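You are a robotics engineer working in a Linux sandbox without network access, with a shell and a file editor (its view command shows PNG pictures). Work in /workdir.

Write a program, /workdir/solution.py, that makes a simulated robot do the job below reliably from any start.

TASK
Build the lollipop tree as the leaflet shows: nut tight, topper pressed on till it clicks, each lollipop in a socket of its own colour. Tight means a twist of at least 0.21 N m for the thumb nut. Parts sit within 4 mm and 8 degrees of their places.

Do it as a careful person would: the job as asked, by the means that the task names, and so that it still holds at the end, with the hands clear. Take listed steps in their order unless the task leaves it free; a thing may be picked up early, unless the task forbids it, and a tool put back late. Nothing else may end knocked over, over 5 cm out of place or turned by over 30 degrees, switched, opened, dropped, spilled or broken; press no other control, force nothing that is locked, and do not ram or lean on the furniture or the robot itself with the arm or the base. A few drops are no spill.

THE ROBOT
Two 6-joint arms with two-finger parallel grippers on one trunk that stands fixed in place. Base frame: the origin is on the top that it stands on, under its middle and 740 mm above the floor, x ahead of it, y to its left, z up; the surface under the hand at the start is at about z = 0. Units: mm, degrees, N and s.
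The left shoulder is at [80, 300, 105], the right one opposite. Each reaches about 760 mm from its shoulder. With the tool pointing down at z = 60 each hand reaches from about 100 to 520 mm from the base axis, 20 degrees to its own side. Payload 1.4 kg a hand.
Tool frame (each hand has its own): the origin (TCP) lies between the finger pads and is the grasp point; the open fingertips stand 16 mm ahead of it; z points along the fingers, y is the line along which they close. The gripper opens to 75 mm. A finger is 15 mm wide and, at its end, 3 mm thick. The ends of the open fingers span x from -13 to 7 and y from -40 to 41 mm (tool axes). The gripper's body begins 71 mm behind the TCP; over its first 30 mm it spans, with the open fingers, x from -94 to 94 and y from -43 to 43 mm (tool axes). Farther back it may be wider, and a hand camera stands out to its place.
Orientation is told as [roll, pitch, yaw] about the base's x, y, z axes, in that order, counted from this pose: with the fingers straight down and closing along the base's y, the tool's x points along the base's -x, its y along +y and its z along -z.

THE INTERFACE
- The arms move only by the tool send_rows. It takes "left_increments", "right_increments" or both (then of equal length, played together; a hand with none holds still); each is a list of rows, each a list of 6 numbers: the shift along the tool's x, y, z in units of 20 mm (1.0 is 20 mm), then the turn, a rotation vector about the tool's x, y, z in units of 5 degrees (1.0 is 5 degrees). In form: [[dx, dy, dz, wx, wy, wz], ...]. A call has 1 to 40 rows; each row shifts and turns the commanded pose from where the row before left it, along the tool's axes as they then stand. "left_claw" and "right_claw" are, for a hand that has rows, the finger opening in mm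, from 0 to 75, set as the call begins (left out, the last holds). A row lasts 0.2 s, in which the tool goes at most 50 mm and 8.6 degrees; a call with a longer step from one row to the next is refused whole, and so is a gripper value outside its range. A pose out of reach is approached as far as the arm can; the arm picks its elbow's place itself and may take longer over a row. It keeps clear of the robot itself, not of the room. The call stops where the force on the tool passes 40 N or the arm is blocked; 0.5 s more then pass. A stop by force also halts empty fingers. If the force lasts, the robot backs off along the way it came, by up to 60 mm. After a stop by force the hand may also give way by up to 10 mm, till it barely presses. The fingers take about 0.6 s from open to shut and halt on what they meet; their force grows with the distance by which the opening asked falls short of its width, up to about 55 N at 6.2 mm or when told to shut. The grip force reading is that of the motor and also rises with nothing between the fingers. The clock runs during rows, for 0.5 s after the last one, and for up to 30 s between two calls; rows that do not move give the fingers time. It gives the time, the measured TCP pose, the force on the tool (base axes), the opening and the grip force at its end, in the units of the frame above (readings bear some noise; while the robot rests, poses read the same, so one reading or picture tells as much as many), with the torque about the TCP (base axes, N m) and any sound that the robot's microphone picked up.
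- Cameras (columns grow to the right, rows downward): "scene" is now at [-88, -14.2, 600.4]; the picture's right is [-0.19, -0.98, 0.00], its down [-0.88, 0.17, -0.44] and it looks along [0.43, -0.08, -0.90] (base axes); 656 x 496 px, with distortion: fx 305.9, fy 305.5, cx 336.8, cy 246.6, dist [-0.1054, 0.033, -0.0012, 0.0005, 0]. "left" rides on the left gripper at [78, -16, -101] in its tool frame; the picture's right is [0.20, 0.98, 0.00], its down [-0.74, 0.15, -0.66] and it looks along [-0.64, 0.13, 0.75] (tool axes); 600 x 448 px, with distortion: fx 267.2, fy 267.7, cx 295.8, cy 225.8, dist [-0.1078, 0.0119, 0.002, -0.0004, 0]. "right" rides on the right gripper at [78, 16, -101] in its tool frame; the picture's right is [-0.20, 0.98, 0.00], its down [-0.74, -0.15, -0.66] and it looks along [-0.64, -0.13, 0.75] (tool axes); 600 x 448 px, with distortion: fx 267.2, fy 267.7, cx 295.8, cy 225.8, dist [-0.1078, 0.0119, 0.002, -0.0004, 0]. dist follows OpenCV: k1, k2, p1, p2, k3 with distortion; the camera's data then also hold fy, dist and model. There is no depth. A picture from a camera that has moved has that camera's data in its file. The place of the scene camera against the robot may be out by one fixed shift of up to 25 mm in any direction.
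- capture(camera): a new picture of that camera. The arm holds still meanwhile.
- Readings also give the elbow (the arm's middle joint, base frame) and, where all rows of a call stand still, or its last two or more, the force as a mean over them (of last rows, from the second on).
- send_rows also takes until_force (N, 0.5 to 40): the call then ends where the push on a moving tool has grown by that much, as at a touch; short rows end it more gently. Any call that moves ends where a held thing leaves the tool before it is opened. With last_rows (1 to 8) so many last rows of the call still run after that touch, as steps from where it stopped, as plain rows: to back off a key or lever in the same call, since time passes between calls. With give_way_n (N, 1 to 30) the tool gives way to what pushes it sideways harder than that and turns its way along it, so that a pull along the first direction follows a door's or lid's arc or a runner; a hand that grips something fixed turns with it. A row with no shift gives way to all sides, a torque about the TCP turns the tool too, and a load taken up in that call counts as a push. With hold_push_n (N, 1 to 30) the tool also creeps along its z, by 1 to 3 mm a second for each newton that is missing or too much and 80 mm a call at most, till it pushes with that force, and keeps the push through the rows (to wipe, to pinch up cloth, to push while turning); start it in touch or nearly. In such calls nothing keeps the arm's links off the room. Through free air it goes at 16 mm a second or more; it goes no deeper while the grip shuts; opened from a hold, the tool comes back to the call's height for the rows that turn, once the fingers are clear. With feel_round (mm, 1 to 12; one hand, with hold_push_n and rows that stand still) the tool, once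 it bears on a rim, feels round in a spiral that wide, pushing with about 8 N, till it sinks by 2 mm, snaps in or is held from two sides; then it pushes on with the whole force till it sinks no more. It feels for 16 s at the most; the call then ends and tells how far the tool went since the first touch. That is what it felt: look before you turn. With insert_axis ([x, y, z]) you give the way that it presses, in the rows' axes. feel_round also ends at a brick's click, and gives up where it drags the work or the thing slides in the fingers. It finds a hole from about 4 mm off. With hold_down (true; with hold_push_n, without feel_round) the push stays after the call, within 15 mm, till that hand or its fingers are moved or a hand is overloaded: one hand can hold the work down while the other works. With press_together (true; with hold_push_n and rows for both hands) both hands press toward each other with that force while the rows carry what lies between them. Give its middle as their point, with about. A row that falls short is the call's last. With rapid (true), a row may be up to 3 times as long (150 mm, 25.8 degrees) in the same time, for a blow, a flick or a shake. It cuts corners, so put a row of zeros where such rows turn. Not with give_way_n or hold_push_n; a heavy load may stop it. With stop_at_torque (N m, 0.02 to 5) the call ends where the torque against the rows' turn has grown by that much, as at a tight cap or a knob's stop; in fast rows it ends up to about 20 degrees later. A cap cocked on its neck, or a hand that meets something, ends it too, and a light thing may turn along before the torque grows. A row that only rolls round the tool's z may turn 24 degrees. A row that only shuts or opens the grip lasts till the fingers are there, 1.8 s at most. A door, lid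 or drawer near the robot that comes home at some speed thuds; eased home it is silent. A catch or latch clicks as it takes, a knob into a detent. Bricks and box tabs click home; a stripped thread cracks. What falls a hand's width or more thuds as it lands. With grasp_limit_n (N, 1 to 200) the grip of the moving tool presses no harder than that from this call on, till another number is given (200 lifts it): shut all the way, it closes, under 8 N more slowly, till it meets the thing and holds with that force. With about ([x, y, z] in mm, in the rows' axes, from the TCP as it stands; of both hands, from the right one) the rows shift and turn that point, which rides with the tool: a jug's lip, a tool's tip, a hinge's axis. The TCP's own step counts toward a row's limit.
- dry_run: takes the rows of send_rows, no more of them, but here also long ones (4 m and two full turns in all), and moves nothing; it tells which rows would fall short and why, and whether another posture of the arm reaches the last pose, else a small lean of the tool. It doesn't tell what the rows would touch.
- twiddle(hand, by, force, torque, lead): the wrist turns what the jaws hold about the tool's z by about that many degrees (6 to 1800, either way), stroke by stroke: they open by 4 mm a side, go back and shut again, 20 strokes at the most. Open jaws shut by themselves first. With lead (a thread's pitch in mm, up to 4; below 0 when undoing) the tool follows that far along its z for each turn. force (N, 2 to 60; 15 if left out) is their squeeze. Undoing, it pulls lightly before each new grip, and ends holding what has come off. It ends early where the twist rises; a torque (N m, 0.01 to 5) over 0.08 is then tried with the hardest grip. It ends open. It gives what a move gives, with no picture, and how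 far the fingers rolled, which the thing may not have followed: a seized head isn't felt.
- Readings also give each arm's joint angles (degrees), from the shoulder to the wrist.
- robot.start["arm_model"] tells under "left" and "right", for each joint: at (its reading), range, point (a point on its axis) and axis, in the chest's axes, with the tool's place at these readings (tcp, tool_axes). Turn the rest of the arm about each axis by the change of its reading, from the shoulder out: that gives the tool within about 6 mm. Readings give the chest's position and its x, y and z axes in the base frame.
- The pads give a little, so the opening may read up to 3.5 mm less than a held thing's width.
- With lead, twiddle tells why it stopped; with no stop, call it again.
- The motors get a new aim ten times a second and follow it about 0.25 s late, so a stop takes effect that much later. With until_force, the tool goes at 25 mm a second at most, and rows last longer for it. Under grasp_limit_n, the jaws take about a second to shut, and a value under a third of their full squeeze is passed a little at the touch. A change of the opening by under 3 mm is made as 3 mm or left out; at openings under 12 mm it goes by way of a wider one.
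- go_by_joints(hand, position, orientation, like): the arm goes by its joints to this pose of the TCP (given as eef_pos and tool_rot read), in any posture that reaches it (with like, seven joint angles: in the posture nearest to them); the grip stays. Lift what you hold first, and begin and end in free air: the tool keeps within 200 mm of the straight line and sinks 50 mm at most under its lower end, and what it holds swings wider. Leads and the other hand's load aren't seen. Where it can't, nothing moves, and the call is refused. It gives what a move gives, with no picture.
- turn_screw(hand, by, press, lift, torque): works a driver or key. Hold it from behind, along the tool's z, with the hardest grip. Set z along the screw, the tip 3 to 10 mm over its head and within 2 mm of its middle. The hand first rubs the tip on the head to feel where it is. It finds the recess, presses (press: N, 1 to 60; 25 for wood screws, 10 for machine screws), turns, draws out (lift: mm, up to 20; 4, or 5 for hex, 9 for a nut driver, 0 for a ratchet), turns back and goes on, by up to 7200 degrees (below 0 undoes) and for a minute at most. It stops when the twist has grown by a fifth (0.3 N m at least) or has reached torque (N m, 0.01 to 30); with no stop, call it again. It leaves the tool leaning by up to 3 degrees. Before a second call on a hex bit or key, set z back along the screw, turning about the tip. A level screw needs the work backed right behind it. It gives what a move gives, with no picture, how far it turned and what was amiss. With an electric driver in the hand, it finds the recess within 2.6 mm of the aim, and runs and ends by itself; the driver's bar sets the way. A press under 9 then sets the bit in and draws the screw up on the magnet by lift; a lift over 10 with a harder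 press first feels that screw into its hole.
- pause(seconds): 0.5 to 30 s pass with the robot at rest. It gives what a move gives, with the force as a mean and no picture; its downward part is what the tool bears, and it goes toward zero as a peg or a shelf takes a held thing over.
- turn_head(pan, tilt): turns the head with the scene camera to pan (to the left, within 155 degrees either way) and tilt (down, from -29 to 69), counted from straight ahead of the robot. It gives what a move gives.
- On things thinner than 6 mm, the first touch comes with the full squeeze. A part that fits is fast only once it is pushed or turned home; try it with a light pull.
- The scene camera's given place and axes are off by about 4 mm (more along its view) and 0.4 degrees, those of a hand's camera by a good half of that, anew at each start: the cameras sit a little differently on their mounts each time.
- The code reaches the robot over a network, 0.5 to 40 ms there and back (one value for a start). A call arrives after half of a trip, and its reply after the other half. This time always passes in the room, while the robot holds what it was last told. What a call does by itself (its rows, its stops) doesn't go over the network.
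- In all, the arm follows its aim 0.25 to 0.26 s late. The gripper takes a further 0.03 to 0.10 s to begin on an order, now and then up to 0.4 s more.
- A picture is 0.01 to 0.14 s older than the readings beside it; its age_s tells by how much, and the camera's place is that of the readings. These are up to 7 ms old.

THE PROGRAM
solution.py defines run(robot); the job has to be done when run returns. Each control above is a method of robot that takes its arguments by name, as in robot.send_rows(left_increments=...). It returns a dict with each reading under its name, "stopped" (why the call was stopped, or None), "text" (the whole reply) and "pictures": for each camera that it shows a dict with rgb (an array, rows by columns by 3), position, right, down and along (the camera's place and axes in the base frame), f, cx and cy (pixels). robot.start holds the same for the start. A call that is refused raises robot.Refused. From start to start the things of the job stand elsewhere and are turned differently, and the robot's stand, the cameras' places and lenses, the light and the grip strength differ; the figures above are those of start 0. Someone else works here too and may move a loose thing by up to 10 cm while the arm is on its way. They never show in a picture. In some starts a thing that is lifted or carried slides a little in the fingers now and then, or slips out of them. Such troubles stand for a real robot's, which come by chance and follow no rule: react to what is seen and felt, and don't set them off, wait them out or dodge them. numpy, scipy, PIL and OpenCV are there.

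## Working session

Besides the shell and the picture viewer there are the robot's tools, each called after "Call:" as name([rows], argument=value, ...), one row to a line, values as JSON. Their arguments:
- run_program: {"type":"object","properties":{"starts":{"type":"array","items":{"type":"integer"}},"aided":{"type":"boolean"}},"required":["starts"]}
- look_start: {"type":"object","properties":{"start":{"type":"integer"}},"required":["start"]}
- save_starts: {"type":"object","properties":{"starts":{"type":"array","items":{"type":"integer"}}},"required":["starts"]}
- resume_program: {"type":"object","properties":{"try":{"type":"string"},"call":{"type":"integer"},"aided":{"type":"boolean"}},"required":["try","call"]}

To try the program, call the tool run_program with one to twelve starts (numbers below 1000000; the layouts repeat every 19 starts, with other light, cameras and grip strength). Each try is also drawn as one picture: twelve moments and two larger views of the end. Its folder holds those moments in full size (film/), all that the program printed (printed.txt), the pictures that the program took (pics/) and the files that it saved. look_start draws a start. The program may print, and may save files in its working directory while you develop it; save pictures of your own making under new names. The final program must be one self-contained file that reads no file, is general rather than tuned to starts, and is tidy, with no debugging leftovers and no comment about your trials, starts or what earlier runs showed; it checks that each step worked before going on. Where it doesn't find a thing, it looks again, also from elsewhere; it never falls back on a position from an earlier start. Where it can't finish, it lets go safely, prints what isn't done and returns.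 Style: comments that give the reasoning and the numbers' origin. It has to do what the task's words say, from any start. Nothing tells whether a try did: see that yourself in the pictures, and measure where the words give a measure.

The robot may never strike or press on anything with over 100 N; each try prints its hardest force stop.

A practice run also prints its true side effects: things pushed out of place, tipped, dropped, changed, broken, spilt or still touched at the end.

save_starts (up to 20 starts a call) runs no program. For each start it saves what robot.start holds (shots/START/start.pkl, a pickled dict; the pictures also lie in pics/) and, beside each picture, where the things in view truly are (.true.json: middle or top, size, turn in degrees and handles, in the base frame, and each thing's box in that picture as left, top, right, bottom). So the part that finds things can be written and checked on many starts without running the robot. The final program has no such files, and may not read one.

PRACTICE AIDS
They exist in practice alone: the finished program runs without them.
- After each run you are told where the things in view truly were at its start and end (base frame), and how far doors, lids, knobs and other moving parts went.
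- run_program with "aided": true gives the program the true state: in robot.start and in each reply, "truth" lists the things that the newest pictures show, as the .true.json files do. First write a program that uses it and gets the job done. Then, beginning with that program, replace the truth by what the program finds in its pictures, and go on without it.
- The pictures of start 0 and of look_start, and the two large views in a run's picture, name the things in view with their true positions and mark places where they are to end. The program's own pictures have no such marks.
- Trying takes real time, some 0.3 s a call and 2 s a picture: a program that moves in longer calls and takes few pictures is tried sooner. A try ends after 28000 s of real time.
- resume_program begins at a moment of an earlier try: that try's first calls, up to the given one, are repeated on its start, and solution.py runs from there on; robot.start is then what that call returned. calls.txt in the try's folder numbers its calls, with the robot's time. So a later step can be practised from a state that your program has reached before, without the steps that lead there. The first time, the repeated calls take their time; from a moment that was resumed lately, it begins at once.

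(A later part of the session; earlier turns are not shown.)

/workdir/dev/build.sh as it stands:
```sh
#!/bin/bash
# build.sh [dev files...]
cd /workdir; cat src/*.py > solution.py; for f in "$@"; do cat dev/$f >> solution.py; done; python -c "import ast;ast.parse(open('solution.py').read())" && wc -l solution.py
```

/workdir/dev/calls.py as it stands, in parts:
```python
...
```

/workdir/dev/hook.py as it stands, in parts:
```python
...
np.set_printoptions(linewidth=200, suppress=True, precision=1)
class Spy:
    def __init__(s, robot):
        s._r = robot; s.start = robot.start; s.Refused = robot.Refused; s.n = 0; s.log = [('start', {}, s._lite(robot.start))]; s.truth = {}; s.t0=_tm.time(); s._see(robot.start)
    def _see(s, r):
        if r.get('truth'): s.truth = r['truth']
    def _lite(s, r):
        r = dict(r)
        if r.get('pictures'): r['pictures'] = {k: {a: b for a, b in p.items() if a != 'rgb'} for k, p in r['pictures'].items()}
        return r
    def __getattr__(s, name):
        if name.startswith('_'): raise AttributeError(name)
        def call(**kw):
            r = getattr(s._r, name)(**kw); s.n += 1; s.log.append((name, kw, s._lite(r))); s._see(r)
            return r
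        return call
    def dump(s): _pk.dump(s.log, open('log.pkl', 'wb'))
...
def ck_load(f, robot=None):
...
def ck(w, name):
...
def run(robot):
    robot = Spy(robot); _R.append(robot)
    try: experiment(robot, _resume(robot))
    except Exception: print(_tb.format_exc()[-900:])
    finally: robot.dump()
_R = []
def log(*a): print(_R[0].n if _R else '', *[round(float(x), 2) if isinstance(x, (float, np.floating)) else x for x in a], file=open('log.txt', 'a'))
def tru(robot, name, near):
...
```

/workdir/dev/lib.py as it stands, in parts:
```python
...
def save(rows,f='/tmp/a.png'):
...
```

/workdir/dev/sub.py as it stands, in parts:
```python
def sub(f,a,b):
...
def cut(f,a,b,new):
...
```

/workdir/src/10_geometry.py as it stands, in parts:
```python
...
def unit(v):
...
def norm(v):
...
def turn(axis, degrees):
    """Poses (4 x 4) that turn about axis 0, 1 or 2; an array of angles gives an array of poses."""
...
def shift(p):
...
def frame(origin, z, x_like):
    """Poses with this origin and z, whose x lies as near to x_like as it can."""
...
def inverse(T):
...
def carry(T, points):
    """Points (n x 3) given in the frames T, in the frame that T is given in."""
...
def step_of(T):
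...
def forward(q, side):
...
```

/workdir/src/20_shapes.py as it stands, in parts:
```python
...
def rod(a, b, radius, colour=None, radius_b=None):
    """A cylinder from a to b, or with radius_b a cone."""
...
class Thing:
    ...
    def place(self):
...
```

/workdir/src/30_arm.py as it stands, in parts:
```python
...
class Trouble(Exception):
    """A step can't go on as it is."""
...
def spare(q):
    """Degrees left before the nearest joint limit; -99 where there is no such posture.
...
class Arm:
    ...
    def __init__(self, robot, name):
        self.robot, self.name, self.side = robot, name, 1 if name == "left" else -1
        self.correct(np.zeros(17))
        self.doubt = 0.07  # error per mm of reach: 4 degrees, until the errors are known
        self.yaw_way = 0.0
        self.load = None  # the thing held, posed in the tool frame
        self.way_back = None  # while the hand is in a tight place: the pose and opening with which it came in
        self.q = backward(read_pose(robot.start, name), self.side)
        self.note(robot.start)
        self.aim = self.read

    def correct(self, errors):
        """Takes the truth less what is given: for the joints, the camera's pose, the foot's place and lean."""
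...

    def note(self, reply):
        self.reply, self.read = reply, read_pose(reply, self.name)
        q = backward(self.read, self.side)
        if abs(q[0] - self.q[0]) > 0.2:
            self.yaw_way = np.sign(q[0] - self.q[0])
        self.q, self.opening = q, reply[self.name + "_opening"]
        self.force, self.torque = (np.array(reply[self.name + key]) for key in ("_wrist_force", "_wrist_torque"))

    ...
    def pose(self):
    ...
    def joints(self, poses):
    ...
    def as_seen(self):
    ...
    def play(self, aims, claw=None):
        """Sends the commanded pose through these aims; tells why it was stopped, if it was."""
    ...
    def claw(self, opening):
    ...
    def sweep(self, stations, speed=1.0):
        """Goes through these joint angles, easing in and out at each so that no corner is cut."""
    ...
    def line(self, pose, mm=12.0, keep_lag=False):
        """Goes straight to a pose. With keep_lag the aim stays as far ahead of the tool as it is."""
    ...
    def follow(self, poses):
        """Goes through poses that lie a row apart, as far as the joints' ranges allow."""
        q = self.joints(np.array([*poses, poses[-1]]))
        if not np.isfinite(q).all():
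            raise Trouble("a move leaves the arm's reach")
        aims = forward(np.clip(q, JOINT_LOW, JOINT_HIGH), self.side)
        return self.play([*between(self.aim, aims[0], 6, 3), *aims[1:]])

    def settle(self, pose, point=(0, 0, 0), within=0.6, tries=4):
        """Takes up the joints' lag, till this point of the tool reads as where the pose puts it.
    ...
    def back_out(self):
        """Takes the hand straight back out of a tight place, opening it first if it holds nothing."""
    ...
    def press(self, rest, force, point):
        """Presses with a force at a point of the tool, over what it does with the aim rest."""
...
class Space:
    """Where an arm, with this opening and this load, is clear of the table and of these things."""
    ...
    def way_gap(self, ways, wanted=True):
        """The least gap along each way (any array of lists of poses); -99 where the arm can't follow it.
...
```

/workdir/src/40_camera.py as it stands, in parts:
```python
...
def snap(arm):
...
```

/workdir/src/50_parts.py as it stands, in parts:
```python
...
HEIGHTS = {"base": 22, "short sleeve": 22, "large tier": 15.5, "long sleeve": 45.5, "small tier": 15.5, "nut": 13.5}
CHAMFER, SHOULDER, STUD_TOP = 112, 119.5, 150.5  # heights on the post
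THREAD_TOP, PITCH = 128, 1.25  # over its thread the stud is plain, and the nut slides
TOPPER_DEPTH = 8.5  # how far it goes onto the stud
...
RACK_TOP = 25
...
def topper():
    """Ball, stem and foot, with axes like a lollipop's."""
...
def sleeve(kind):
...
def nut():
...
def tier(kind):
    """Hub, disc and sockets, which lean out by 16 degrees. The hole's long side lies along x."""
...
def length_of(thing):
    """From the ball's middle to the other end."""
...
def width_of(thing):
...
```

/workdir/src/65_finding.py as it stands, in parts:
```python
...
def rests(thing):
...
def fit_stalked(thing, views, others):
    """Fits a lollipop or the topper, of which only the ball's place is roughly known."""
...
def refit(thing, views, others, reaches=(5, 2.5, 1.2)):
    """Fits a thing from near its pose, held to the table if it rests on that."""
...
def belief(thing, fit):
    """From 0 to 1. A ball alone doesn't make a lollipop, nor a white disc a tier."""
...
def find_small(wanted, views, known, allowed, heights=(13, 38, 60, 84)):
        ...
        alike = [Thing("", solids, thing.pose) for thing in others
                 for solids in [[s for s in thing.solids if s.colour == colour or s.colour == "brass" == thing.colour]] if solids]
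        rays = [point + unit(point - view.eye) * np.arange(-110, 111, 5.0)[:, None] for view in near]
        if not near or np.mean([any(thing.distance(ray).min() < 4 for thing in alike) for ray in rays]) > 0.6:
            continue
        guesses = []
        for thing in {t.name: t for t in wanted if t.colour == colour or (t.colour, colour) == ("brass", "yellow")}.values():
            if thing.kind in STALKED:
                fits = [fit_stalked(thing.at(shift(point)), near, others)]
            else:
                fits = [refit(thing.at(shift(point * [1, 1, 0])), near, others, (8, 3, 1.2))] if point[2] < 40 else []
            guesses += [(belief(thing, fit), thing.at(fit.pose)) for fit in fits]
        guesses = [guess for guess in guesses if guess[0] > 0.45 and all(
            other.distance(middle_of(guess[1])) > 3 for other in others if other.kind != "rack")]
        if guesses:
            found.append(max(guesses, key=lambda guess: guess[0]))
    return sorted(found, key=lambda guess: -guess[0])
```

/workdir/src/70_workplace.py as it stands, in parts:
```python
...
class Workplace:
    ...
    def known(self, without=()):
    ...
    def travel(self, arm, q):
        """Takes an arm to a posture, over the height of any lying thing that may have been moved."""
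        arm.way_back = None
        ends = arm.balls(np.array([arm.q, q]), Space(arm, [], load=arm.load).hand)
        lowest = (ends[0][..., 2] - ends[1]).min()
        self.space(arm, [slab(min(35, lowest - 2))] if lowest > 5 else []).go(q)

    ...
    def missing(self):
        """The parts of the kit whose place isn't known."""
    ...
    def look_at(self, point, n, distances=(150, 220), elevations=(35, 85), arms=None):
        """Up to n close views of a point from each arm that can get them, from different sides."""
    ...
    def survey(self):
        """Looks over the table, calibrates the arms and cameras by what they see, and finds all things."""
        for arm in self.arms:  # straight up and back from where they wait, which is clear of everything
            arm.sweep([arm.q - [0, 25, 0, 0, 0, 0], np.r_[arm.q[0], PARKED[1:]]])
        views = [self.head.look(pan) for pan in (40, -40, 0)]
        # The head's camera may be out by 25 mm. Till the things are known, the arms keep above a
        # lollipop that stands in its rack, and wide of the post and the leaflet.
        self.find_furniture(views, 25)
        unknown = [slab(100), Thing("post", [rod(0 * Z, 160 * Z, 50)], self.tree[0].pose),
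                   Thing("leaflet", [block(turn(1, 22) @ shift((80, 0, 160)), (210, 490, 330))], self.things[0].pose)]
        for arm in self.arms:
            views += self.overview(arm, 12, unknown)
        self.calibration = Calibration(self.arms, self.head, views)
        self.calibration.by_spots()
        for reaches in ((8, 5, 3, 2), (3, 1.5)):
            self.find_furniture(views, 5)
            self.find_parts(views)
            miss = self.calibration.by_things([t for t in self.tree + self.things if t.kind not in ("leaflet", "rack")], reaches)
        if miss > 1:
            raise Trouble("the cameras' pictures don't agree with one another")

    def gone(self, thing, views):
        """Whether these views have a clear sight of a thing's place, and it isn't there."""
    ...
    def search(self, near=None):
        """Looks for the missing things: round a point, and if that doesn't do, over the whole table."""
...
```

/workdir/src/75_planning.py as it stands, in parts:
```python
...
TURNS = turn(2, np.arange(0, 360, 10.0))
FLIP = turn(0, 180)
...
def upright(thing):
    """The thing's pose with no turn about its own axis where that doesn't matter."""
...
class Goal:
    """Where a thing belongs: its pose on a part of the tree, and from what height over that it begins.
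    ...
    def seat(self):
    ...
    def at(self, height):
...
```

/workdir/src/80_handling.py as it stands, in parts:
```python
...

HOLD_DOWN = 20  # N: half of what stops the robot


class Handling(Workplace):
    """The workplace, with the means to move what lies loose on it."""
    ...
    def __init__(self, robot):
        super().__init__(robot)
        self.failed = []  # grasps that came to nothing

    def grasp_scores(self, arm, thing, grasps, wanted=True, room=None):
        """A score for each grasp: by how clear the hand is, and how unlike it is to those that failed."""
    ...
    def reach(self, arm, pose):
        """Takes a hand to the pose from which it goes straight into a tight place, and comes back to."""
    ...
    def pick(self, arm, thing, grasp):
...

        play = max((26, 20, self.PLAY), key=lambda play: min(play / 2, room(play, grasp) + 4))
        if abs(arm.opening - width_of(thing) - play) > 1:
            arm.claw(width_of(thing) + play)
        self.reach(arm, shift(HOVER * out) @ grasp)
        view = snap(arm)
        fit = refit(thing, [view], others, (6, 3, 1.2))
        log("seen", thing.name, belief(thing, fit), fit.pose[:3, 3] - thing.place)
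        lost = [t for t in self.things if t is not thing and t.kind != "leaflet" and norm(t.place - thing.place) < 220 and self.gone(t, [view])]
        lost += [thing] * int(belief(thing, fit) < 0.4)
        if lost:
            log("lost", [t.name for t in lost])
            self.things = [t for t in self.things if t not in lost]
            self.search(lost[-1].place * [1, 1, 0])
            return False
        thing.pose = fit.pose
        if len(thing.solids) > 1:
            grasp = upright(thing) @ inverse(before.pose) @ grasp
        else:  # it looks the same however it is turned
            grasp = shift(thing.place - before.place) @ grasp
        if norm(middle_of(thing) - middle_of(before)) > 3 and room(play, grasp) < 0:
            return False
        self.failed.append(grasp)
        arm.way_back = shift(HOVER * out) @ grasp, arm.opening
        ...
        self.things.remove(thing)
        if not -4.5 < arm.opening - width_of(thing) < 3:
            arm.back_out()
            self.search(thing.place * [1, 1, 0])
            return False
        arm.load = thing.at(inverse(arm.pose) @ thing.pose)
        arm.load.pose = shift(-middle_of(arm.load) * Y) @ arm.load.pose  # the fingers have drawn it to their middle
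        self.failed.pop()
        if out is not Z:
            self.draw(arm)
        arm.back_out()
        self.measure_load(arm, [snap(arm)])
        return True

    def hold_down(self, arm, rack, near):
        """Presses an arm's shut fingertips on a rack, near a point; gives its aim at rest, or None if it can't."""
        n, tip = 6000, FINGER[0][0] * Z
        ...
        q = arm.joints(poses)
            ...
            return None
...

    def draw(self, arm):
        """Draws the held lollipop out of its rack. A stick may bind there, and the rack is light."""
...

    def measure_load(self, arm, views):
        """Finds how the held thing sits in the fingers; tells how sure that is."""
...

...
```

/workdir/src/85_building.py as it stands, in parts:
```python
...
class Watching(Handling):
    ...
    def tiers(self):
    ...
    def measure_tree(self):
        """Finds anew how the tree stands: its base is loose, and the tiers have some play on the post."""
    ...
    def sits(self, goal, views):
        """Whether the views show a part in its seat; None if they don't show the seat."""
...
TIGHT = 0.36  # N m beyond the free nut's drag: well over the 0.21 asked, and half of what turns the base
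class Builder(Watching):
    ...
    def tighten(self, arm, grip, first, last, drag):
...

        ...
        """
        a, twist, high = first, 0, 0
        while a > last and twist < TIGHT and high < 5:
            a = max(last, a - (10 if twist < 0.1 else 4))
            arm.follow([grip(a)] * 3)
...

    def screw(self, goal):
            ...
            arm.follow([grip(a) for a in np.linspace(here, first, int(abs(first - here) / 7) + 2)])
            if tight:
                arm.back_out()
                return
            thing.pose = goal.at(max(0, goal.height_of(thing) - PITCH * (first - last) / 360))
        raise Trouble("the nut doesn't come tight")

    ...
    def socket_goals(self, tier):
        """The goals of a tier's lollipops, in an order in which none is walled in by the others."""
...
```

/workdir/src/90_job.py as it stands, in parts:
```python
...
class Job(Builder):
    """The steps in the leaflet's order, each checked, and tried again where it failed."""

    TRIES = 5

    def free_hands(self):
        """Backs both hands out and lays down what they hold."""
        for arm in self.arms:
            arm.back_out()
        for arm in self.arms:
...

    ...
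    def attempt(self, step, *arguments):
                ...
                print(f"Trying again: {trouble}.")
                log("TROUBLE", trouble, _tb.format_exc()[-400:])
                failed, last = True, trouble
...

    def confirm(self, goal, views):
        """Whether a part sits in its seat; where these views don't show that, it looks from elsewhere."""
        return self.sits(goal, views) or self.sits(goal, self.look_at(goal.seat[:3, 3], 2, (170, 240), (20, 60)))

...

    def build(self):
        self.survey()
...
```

```bash
cd /workdir; cat > dev/e9.py <<'E'
def experiment(robot, w):
    t = [t for t in w.things if t.kind == 'lollipop' and t.place[2] > 70][0]
    other, arm = w.arms; r = min((x for x in w.things if x.kind == 'rack'), key=lambda x: norm(x.place - t.place))
    w.room += ck_load('/workdir/runs/022_start0/ck_579_lollipop.pkl').tree
    held = np.array([shift((-7, 0, -8)) @ turn(1, s) for s in (-75, -65, -55, 55, 65, 75)])
    grasps = (upright(t) @ TURNS @ inverse(held)[:, None]).reshape(-1, 4, 4)
    q = arm.joints(grasps); give = norm((forward(q + arm.lead(q, Z, t.place), -1) - forward(q, -1))[:, :3, 3])
    sc = w.grasp_scores(arm, t, grasps) - np.nan_to_num(give, nan=99); k = sc.argmax()
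    g = grasps[k]; log('score', sc.max(), (sc > -40).sum(), g[:3, 2], g[:3, 0], give[k]); pull = 75 / give[k]
    arm.claw(45); w.reach(arm, shift(30 * Z) @ g); v = snap(arm); f = refit(t, [v], w.known([t])); log(belief(t, f), f.pose[:3, 3] - t.place); g = shift(f.pose[:3, 3] - t.place) @ g; t.pose = f.pose
    arm.line(shift(7 * Z) @ g); arm.settle(g)
    n, tip, near, OPEN = 40000, np.array([0, 0, 15.5]), t.place * [1, 1, 0] + 25 * Z, 50
    points = carry(r.pose, w.rng.uniform(-1, 1, (n, 3)) * (r.solids[0].half - 12) * [1, 1, 0] + RACK_TOP * Z)
    ahead = unit(w.rng.normal(size=(n, 3)) * [0.5, 0.5, 0] - Z)
    poses = frame(points, ahead, Z * w.rng.choice([-1, 1], (n, 1))) @ shift(-tip); q = other.joints(poses)
    tips = carry(inverse(r.pose) @ poses, [tip + Y * OPEN / 2, tip - Y * OPEN / 2]); inside = (np.abs(tips[..., :2]) < r.solids[0].half[:2] - 8).all((1, 2))
    lead = other.lead(q, -Z, points); give = norm((forward(q + lead, 1) - forward(q, 1))[:, :3, 3])
    good = np.flatnonzero((spare(q) > 3) & (spare(q + lead * 20) > 0) & inside)[:2500]
    space = Space(other, w.known() + [arm.as_seen(), arm.as_seen().at(shift(40 * Z))], OPEN)
    gaps = space.way_gap(shift([12 * Z, 45 * Z]) @ poses[good, None])
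    costs = np.where(gaps > 4, norm(points[good] - near) + give[good] * 12, np.inf); k = good[costs.argmin()]; pose = poses[k]
    log(len(good), np.isfinite(costs).sum(), points[k] - near, pose[:3, 2], give[k], lead[k])
    other.claw(OPEN); w.travel(other, other.joints(shift(45 * Z) @ pose)); other.line(shift(12 * Z) @ pose); other.settle(shift(4 * Z) @ pose, tip)
    rest = shift(-2 * Z) @ other.aim; F = min(25, 80 / give[k])
    log(other.press(rest, -F * Z, tip), F, other.force, step_of(inverse(pose) @ other.pose)); snap(other)
    log(arm.claw(0), arm.opening); snap(arm); start = arm.read; c = carry(start, carry(inverse(arm.pose), [t.place]))[0]; mid = carry(inverse(start), [c])[0]; risen = 0
    for i in range(25):
        s = arm.press(shift((risen + 2) * Z) @ start, pull * Z, mid) or arm.play([arm.aim] * 8)
        risen = carry(arm.read, [mid])[0, 2] - c[2]; snap(arm)
        log(pull, s and s[:44], risen, arm.force, arm.opening, np.array(arm.reply['left_wrist_force']), np.array(arm.reply['left_eef_pos']), tru(robot, t.name, t.place))
        if s: other.note(arm.reply); other.aim = other.read; log(other.press(rest, -F * Z, tip))
        if risen > 26 or arm.opening < 20: break
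    arm.line(arm.pose); snap(arm); other.press(rest, 0 * Z, tip); snap(other); other.line(shift(45 * Z) @ pose); snap(other)
E
dev/build.sh hook.py e9.py
```

```text
2469 solution.py
```

Call:
resume_program(try="023_start0", call=60, aided=true)

```text
start 0: the program ran to its end; ended at 154 s after 28 calls; force stops 1, the hardest at 43 N; side effects: lt pop is still touched; picture: runs/029_start0/film.png
truly, at the start (base frame, mm): short sleeve middle [485.0, 202.0, 11.0], turned -13.0 degrees; long sleeve middle [312.0, 422.0, 23.0], turned -7.0 degrees; large tier middle [325.0, 115.0, 15.0], turned -89.0 degrees; small tier middle [324.0, -253.0, 15.0], turned 13.0 degrees; red lollipop middle [141.0, -32.0, 9.0], turned 76.0 degrees; yellow lollipop middle [273.0, -493.0, 9.0], turned 78.0 degrees; red lollipop middle [259.0, -555.0, 9.0], turned 91.0 degrees; yellow lollipop middle [348.0, 326.0, 51.0], turned 108.0 degrees; red lollipop middle [180.0, -387.0, 9.0], turned 151.0 degrees; yellow lollipop middle [453.0, -32.0, 9.0], turned -5.0 degrees; red lollipop middle [167.0, 216.0, 9.0], turned -56.0 degrees; yellow lollipop middle [495.0, 290.0, 9.0], turned 19.0 degrees; green lollipop middle [130.0, -134.0, 9.0], turned -158.0 degrees; purple lollipop middle [82.0, 62.0, 9.0], turned 15.0 degrees; orange lollipop middle [112.0, -498.0, 9.0], turned -120.0 degrees; green lollipop middle [424.0, 395.0, 9.0], turned -146.0 degrees
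truly, at the end (base frame, mm): long sleeve middle [312.0, 422.0, 23.0], turned -7.0 degrees; large tier middle [325.0, 115.0, 15.0], turned -89.0 degrees; small tier middle [324.0, -253.0, 15.0], turned 13.0 degrees; red lollipop middle [141.0, -32.0, 9.0], turned 76.0 degrees; yellow lollipop middle [273.0, -493.0, 9.0], turned 78.0 degrees; red lollipop middle [259.0, -555.0, 9.0], turned 91.0 degrees; yellow lollipop middle [364.0, 335.0, 82.0], turned 128.0 degrees; red lollipop middle [180.0, -387.0, 9.0], turned 151.0 degrees; red lollipop middle [167.0, 216.0, 9.0], turned -56.0 degrees; yellow lollipop middle [495.0, 290.0, 9.0], turned 19.0 degrees; green lollipop middle [130.0, -134.0, 9.0], turned -158.0 degrees; purple lollipop middle [82.0, 62.0, 9.0], turned 15.0 degrees; orange lollipop middle [112.0, -498.0, 9.0], turned -120.0 degrees; green lollipop middle [424.0, 395.0, 9.0], turned -146.0 degrees; purple lollipop middle [447.0, -320.0, 9.0], turned -159.0 degrees; orange lollipop middle [405.0, -561.0, 9.0], turned 41.0 degrees
```

```bash
cd /workdir; cut -c1-220 runs/029*/log.txt
```

```text
60 score -0.43 6 [ 0.5  0.7 -0.4] [-0.3 -0.4 -0.9] 12.43
63 0.91 [-1.4 -4.7 -1.8]
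68 2500 3 [-68.9 -26.1   0.2] [ 0.6 -0.5 -0.6] 3.43 [ 0.   0.1  0.1 -0.1 -1.   0. ]
76 stopped in row 6 (left hand): the force on the tool passed its limit at 43 N (the readings are from after the stop); the commanded pose is now the measured one 23.32 [-0.2 -0.2  2. ] [12.6 -0.9 -8.2 -0.4  2.7 -0.4]
78 None 24.6
82 6.04 None 36.5 [-1.6  0.  -3. ] 24.6 [0.6 0.5 3.6] [268.5 312.7  52.9] (array([366., 340.,  89.]), 127.0, 16)
```

```bash
cd /workdir; python dev/calls.py 029_start0 9 17 130; cat > /tmp/t.py <<'E'
exec(open('/workdir/dev/lib.py').read())
f=sorted(glob.glob('/workdir/runs/029_start0/pics/*right.png')); h=sorted(glob.glob('/workdir/runs/029_start0/pics/*left.png')); g=sorted(glob.glob('/workdir/runs/029_start0/film/*.png'))
a=[cv2.resize(cv2.imread(x)[...,::-1],None,fx=.66,fy=.66) for x in f[-3:]+h[-3:]]
save([a[:3],a[3:],[cv2.imread(x)[100:400,:600,::-1] for x in (g[-2],g[-1])]])
E
python /tmp/t.py
```

```text
9 l 2 {'left_claw': 50.0} 128.0 [317.8 298.9 406. ] [-0.8 -0.1 -0.5] 50.1 None left joints allow a turn about the tool's z of: [120.0, -120.0]
10 l 38 {} 136.2 [266.9 311.1  84.6] [0.6 0.  0.8] 50.1 None left joints allow a turn about the tool's z of: [110.0, -30.0]
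11 l 4 {} 137.6 [265.9 310.5  51.7] [0.4 0.9 0.7] 50.1 None left joints allow a turn about the tool's z of: [100.0, -30.0]
12 l 3 {} 138.7 [267.3 312.   50.7] [-6.8 -1.1 12.7] 49.5 None left joints allow a turn about the tool's z of: [120.0, -30.0]
13 l 3 {} 139.8 [267.4 311.7  50.1] [-10.2  -0.9  19.9] 49.2 None left joints allow a turn about the tool's z of: [230.0, -30.0]
14 l 3 {} 140.9 [267.6 311.3  49.3] [-13.9  -0.8  27.4] 49.2 None left joints allow a turn about the tool's z of: [230.0, -30.0]
15 l 3 {} 142.0 [267.8 311.5  49.3] [-15.4   2.7  30.8] 49.2 None left joints allow a turn about the tool's z of: [230.0, -30.0]
16 l 14 {} 143.7 [267.4 310.4  55.6] [-0.2 -0.2  2. ] 50.1 stopped in row 6 (left hand): the force on the tool passed its limit at 43 N (the readings are from after the stop); the commanded pose is now the measured one left joints allow a turn about the tool's z of: [100.0, -30.0] stops so far: 1, the hardest at 43 N stopped in row 6 (left hand): 
```

View /tmp/a.png

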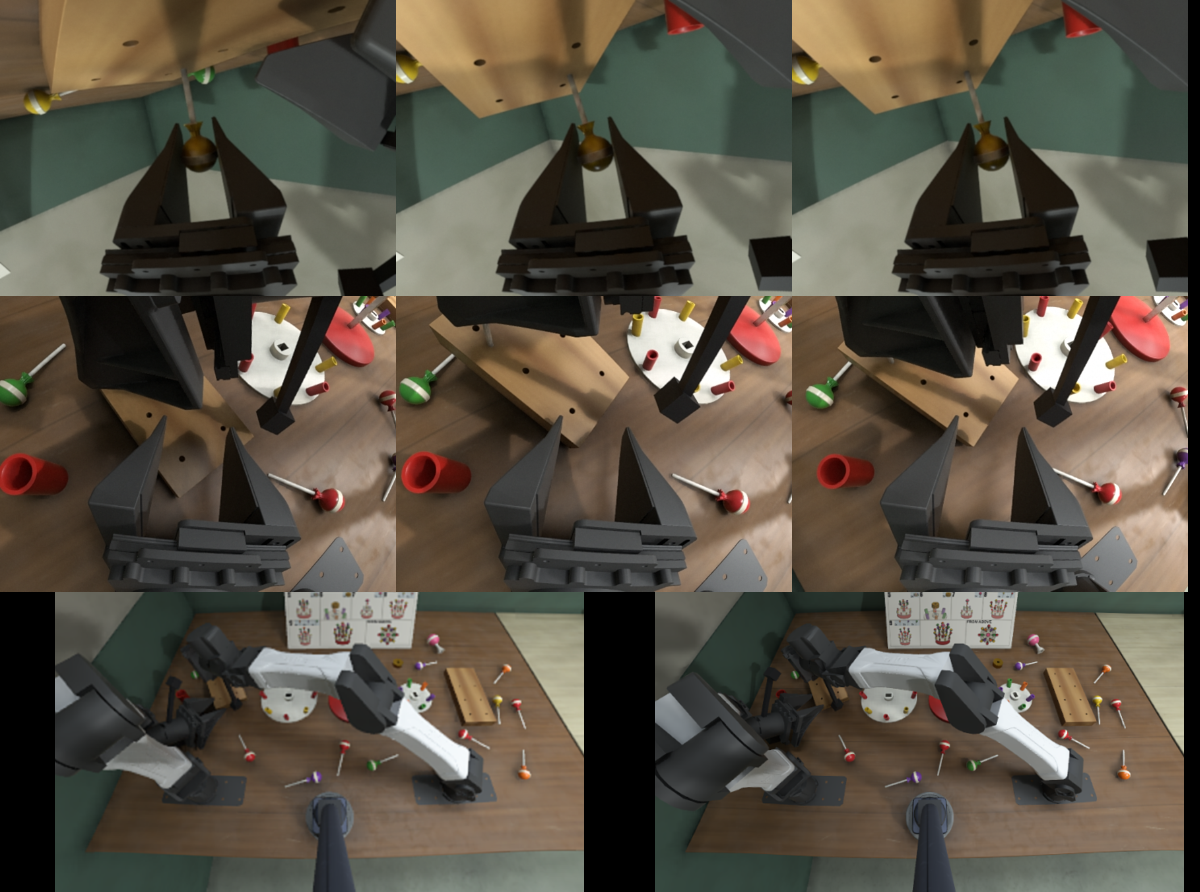

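```bash
cd /workdir; cat src/68_calibration.py | sed -n 1,60p; cat dev/sub.py; grep twist runs/022_start0/log.txt | tail -32 | awk '{printf "%s:%s ", $3,$4}'
```

```text
# ----------------------------------------------------------------------------------------------
# Finding the robot's own errors
# ----------------------------------------------------------------------------------------------

def ray_misses(first, second, a, b):
    """For rays a and b from the camera poses first and second, two angles: by which they fail to
    meet, and by which they fail to meet on the table."""
    a, b = np.einsum("...ij,...j->...i", first[..., :3, :3], a), np.einsum("...ij,...j->...i", second[..., :3, :3], b)
    apart, normal = first[..., :3, 3] - second[..., :3, 3], np.cross(a, b)
    skew = np.sum(normal * apart, 1) / np.hypot(norm(np.cross(a, apart)), norm(np.cross(b, apart)))
    grounded = unit(apart - a * first[..., 2, 3:] / np.minimum(a[:, 2:], -0.05))
    return skew, np.sum(np.cross(b, grounded) * unit(normal), 1) / 2


def common_features(views):
    """Spots of wood grain and print that two views share: rows of both views' numbers, a weight and two rays."""
    sift, found = cv2.SIFT_create(900, contrastThreshold=0.012, enable_precise_upscale=True), []
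    for view in views:
        spots, looks = sift.detectAndCompute(cv2.cvtColor(view.rgb, cv2.COLOR_RGB2GRAY), view.free)
        if len(spots) < 2:
            raise Trouble("a camera shows nothing")
        found.append((view.lens.rays([spot.pt for spot in spots]), np.sqrt(looks / looks.sum(1, keepdims=True))))
    rows = []
    for i, j in combinations(range(len(views)), 2):
        unlike = 1 - found[i][1] @ found[j][1].T
        best = unlike.argmin(1)
        two_best = np.partition(unlike, 1, axis=1)
        a, b = found[i][0], found[j][0][best]
        # A match has to stand out from the next best, and agree with the readings within 7 degrees.
        good = (two_best[:, 0] < 0.6 * two_best[:, 1]) & (np.abs(ray_misses(views[i].pose, views[j].pose, a, b)[0]) < 0.12)
        a, b = a[good], b[good]
        if len(a) < 12:
            continue
        _, fitting = cv2.findEssentialMat(a[:, :2] / a[:, 2:], b[:, :2] / b[:, 2:], np.eye(3), cv2.RANSAC, 0.99, 0.004, 60)
        n = 0 if fitting is None else np.count_nonzero(fitting)
        if n >= 12:  # no pair of views counts for more than 25 spots: they share its cameras' errors
            keep = np.flatnonzero(fitting)[::1 + n // 60]
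            rows.append(np.c_[np.tile([i, j, min(1, np.sqrt(25 / len(keep)))], (len(a), 1)), a, b][keep])
    if not rows:
        raise Trouble("the pictures have nothing in common")
    return np.concatenate(rows)


class Calibration:
    """The errors of both arms and of the three cameras, as a set of views tells them."""

    # How large they may be, by the robot's description. For each arm: the joints' zeros (degrees),
    # its camera's place (mm) and turn (degrees), its foot's place and lean; then the head's camera.
    SPREAD = np.array(([2.5] * 6 + [2.5] * 3 + [0.3] * 3 + [8, 8, 3, 0.3, 0.6]) * 2 + [15] * 3 + [0.4] * 3)

    def __init__(self, arms, head, views):
        self.arms, self.head, self.views = arms, head, list(views)
        self.x, self.features = np.zeros(len(self.SPREAD)), common_features(views)

    def cameras(self, x):
        """The poses of all views under these errors, which the arms and the head keep."""
        errors, given = x * self.SPREAD, np.array([view.given for view in self.views])
        self.head.mount = errors[-6:]
def sub(f,a,b):
    f='/workdir/src/'+[x for x in __import__('os').listdir('/workdir/src') if x.startswith(f)][0]
    s=open(f).read(); assert s.count(a)==1,(f,a,s.count(a)); open(f,'w').write(s.replace(a,b))
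def cut(f,a,b,new):
    "replace from the start of a up to the start of b (None: the end)"
    f='/workdir/src/'+[x for x in __import__('os').listdir('/workdir/src') if x.startswith(f)][0]
    s=open(f).read(); assert s.count(a)==1,(f,a,s.count(a)); i=s.index(a); j=s.index(b,i+1) if b else len(s); open(f,'w').write(s[:i]+new+s[j:])
-120.0:-0.02 10.0:-0.09 0.0:-0.09 -10.0:-0.08 -20.0:-0.08 -30.0:-0.02 -40.0:0.02 -50.0:-0.01 -60.0:-0.06 -70.0:-0.02 -80.0:-0.04 -90.0:-0.06 -100.0:-0.02 -110.0:-0.05 -120.0:-0.03 10.0:-0.08 0.0:-0.07 -10.0:-0.05 -20.0:0.0 -30.0:-0.02 -40.0:-0.02 -50.0:-0.02 -60.0:-0.01 -70.0:0.02 -80.0:0.03 -90.0:-0.02 -100.0:0.04 -110.0:0.11 -114.0:0.13 -118.0:0.24 -120.0:0.28 10.0:0.46 
```

```bash
cd /workdir; cp src/80_handling.py dev/old/80_with_draw.py; cat > /tmp/e.py <<'E'
exec(open('/workdir/dev/sub.py').read())
cut('80','    def hold_down(self, arm, rack, near):','    def measure_load','')
sub('80','''HOLD_DOWN = 20  # N: half of what stops the robot


''','')
sub('80','''        if out is not Z:
            self.draw(arm)
''','')
sub('80','''        self.failed = []  # grasps that came to nothing
''','''        self.failed = []  # grasps that came to nothing
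        self.searched = None  # the place round which things were last looked for
''')
sub('80','''        lost = [t for t in self.things if t is not thing and t.kind != "leaflet" and norm(t.place - thing.place) < 220 and self.gone(t, [view])]
        lost += [thing] * int(belief(thing, fit) < 0.4)
        if lost:
            log("lost", [t.name for t in lost])
            self.things = [t for t in self.things if t not in lost]
            self.search(lost[-1].place * [1, 1, 0])
            return False
''','''        # A neighbour that has gone from its place may now lie under the fingers.
        fresh = self.searched is not None and norm(self.searched - thing.place) < 5
        neighbours = [t for t in self.things if t is not thing and t.kind != "leaflet" and norm(t.place - thing.place) < 220]
        lost = [t for t in neighbours if not fresh and self.gone(t, [view])] + [thing] * int(belief(thing, fit) < 0.4)
        self.searched = thing.place if lost else None
        if lost:
            log("lost", [t.name for t in lost])
            self.things = [t for t in self.things if t not in lost]
            self.failed += [grasp] * (thing in lost)
            self.search(lost[-1].place * [1, 1, 0])
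            return False
''')
sub('70','''        arm.way_back = None
        ends =''','''        if not np.isfinite(q).all():
            raise Trouble("a place is out of the arm's reach")
        arm.way_back = None
        ends =''')
sub('70','''        for arm in self.arms:  # straight up''','''        self.head.mount = np.zeros(6)
        for arm in self.arms:  # straight up''')
sub('70','''            arm.sweep([arm.q - [0, 25''','''            arm.forget()
            arm.sweep([arm.q - [0, 25''')
sub('30','''        self.correct(np.zeros(17))
        self.doubt = 0.07  # error per mm of reach: 4 degrees, until the errors are known
''','''        self.forget()
''')
sub('30','''    def note(self, reply):''','''    def forget(self):
        self.correct(np.zeros(17))
        self.doubt = 0.07  # error per mm of reach: 4 degrees, until the errors are known

    def note(self, reply):''')
sub('65','''                fits = [fit_stalked(thing.at(shift(point)), near, others)]
''','''                fits = [fit_stalked(thing.at(shift(point)), near, others)]
                if 0.15 < belief(thing, fits[0]) < 0.6 and point[2] < 20:  # it may have rolled between the pictures
                    fit = fit_stalked(thing.at(shift(point)), near[:1], others)
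                    fits += [fit] * int(belief(thing, fit) > 0.75 and rests(thing.at(fit.pose)))
''')
sub('85','''        a, twist, high = first, 0, 0
        while a > last and twist < TIGHT and high < 5:
            a = max(last, a - (10 if twist < 0.1 else 4))''','''        a, twist, high = first, 0, 0
        while a > last and twist < TIGHT and high < 5:
            a = max(last, a - (12 if twist < 0.1 and a < first else 4))''')
sub('85','''            if tight:
                arm.back_out()
                return''','''            if tight:
                arm.back_out()
                thing.pose = goal.seat
                return''')
cut('90','    def build(self):',None,'''    def stack(self):
        """The sleeves and the tiers."""
        self.attempt(self.measure_post)
        z = HEIGHTS["base"]
        for thing in sleeve("short sleeve"), tier("large tier"), sleeve("long sleeve"), tier("small tier"):
            self.attempt(self.fit, Goal(thing, self.tree[0], shift(z * Z), STUD_TOP + 5 - z, (0, 12, 25, 40)))
            z += HEIGHTS[thing.kind]

    def fasten(self):
        """The nut."""
        self.attempt(self.fit, Goal(nut(), self.tree[0], shift(THREAD_TOP * Z), STUD_TOP + 4 - THREAD_TOP, (0, 12)))
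        self.attempt(self.screw, Goal(nut(), self.tree[0], shift(STACK_TOP * Z), STUD_TOP + 8 - STACK_TOP))
        self.attempt(self.measure_tree)
        ck(self, "tight")

    def crown(self):
        """The topper. Its place is given on the upper tier, which the cameras can see, and lined up by the nut."""
        upper, thing = self.tiers[1], topper()
        hub = HEIGHTS[upper.kind]
        pose = shift(Z * (hub + STUD_TOP - STACK_TOP - TOPPER_DEPTH + length_of(thing))) @ FLIP
        mark = rod(Z * hub, Z * (hub + HEIGHTS["nut"]), width_of(nut()) / 2, "brass")
        self.attempt(self.fit, Goal(thing, upper, pose, TOPPER_DEPTH + 4, mark=mark))
        self.attempt(self.press_topper)
        self.attempt(self.measure_tree)
        ck(self, "pressed")

    def empty_sockets(self, goals):
        """Those of the goals whose seats are empty when the tree is looked at from round about."""
        self.measure_tree()
        views = self.look_at(self.tiers[1].place, 3, (200, 260), (30, 65))
        empty = [goal for goal in goals if self.sits(goal, views) is False and self.confirm(goal, []) is False]
        self.tree = [thing for thing in self.tree if all(norm(thing.place - goal.seat[:3, 3]) > 10 for goal in empty)]
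        return empty

    def fill(self, tier):
        """A tier's lollipops; gives the goals that are left. One that fails doesn't hold up the others."""
        goals = left = self.socket_goals(tier)
        for _ in range(2):
            for goal in left:
                try:
                    self.attempt(self.fit, goal)
                except Trouble as trouble:
                    print(f"Leaving it for now: {trouble}.")
                    self.attempt(self.recover)
            left = self.attempt(self.empty_sockets, goals)
            if not left:
                break
        return left

    def build(self):
        for tries_left in (2, 1, 0):
            try:
                self.survey()
                break
            except Trouble:
                if not tries_left:
                    raise
        if self.missing():
            self.search()
        ck(self, "survey")
        for step in self.stack, self.fasten, self.crown:
            step()
            self.undone.pop(0)
        for thing in self.tiers:
            left = self.fill(thing)
            self.undone.pop(0)
            self.undone += [f"a {goal.thing.name} in the {thing.name}" for goal in left]

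    def finish(self):
        """Lets go of everything and takes the hands clear, as far as that can be done."""
        for step in self.free_hands, self.park:
            try:
                step()
            except Trouble as trouble:
                print(f"While clearing the hands: {trouble}.")
        print("Not done: " + "; ".join(self.undone) if self.undone else "The tree is built.")


def main(robot):
    job = Job(robot)
    try:
        job.build()
    except Trouble as trouble:
        print(f"Giving up: {trouble}.")
    finally:
        job.finish()
''')
sub('90','''    TRIES = 5
''','''    TRIES = 5

    def __init__(self, robot):
        super().__init__(robot)
        self.undone = ["the sleeves and tiers", "the nut", "the topper", "the lower lollipops", "the upper lollipops"]
''')
sub('50','''THREAD_TOP, PITCH''','''STACK_TOP = sum(HEIGHTS.values()) - HEIGHTS["nut"]
THREAD_TOP, PITCH''')
sub('90','''        return self.sits(goal, views) or self.sits(''','''        return views and self.sits(goal, views) or self.sits(''')
E
python /tmp/e.py
cat > dev/full.py <<'E'
def experiment(robot, w):
    import resource
    main(robot); log('end', round(_tm.time() - robot.t0), 'cpu', round(_tm.process_time()), 'rss', resource.getrusage(0).ru_maxrss // 1000)
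E
rm -f dev/resume.txt; sed -i 's/print(_tb.format_exc()\[-900:\])/print(_tb.format_exc()[-500:])/' dev/hook.py; dev/build.sh hook.py full.py; df -h /workdir | tail -1; du -sh runs; ls -la runs/022_start0/*.pkl | head -30 | awk '{print $5,$9}' | tail -4; free -m
```

```text
2470 solution.py
/dev/vda        252G  3.3G   78G   4% /
1.4G	runs
2294488 runs/022_start0/ck_579_lollipop.pkl
2288750 runs/022_start0/ck_60_survey.pkl
2288749 runs/022_start0/ck_98_shortsleeve.pkl
2614348 runs/022_start0/log.pkl
               total        used        free      shared  buff/cache   available
Mem:            3984         370        3565          13         271        3613
Swap:              0           0           0
```

```bash
cd /workdir; python - <<'E'
s=open('dev/hook.py').read()
s=s.replace("        def call(**kw):\n","        def call(**kw):\n            if _tm.time() - s.t0 > _CAP[0] or _BAD[0] > _CAP[1]: raise KeyboardInterrupt('dev cap')\n")
s=s.replace("class Spy:","_CAP, _BAD = [6000, 9], [0]\nclass Spy:")
s=s.replace("    except Exception: print(_tb.format_exc()[-500:])","    except KeyboardInterrupt: print('dev cap')\n    except Exception: print(_tb.format_exc()[-500:])")
s=s.replace("def log(*a): print(","def log(*a): _BAD[0] += a[0] == 'TROUBLE'; print(")
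open('dev/hook.py','w').write(s)
E
sed -i 's/log("TROUBLE", trouble, _tb.format_exc()\[-400:\])/log("TROUBLE", trouble, [f.name for f in _tb.extract_tb(trouble.__traceback__)][1:])/' src/90_job.py; dev/build.sh hook.py full.py
```

```text
2473 solution.py
```

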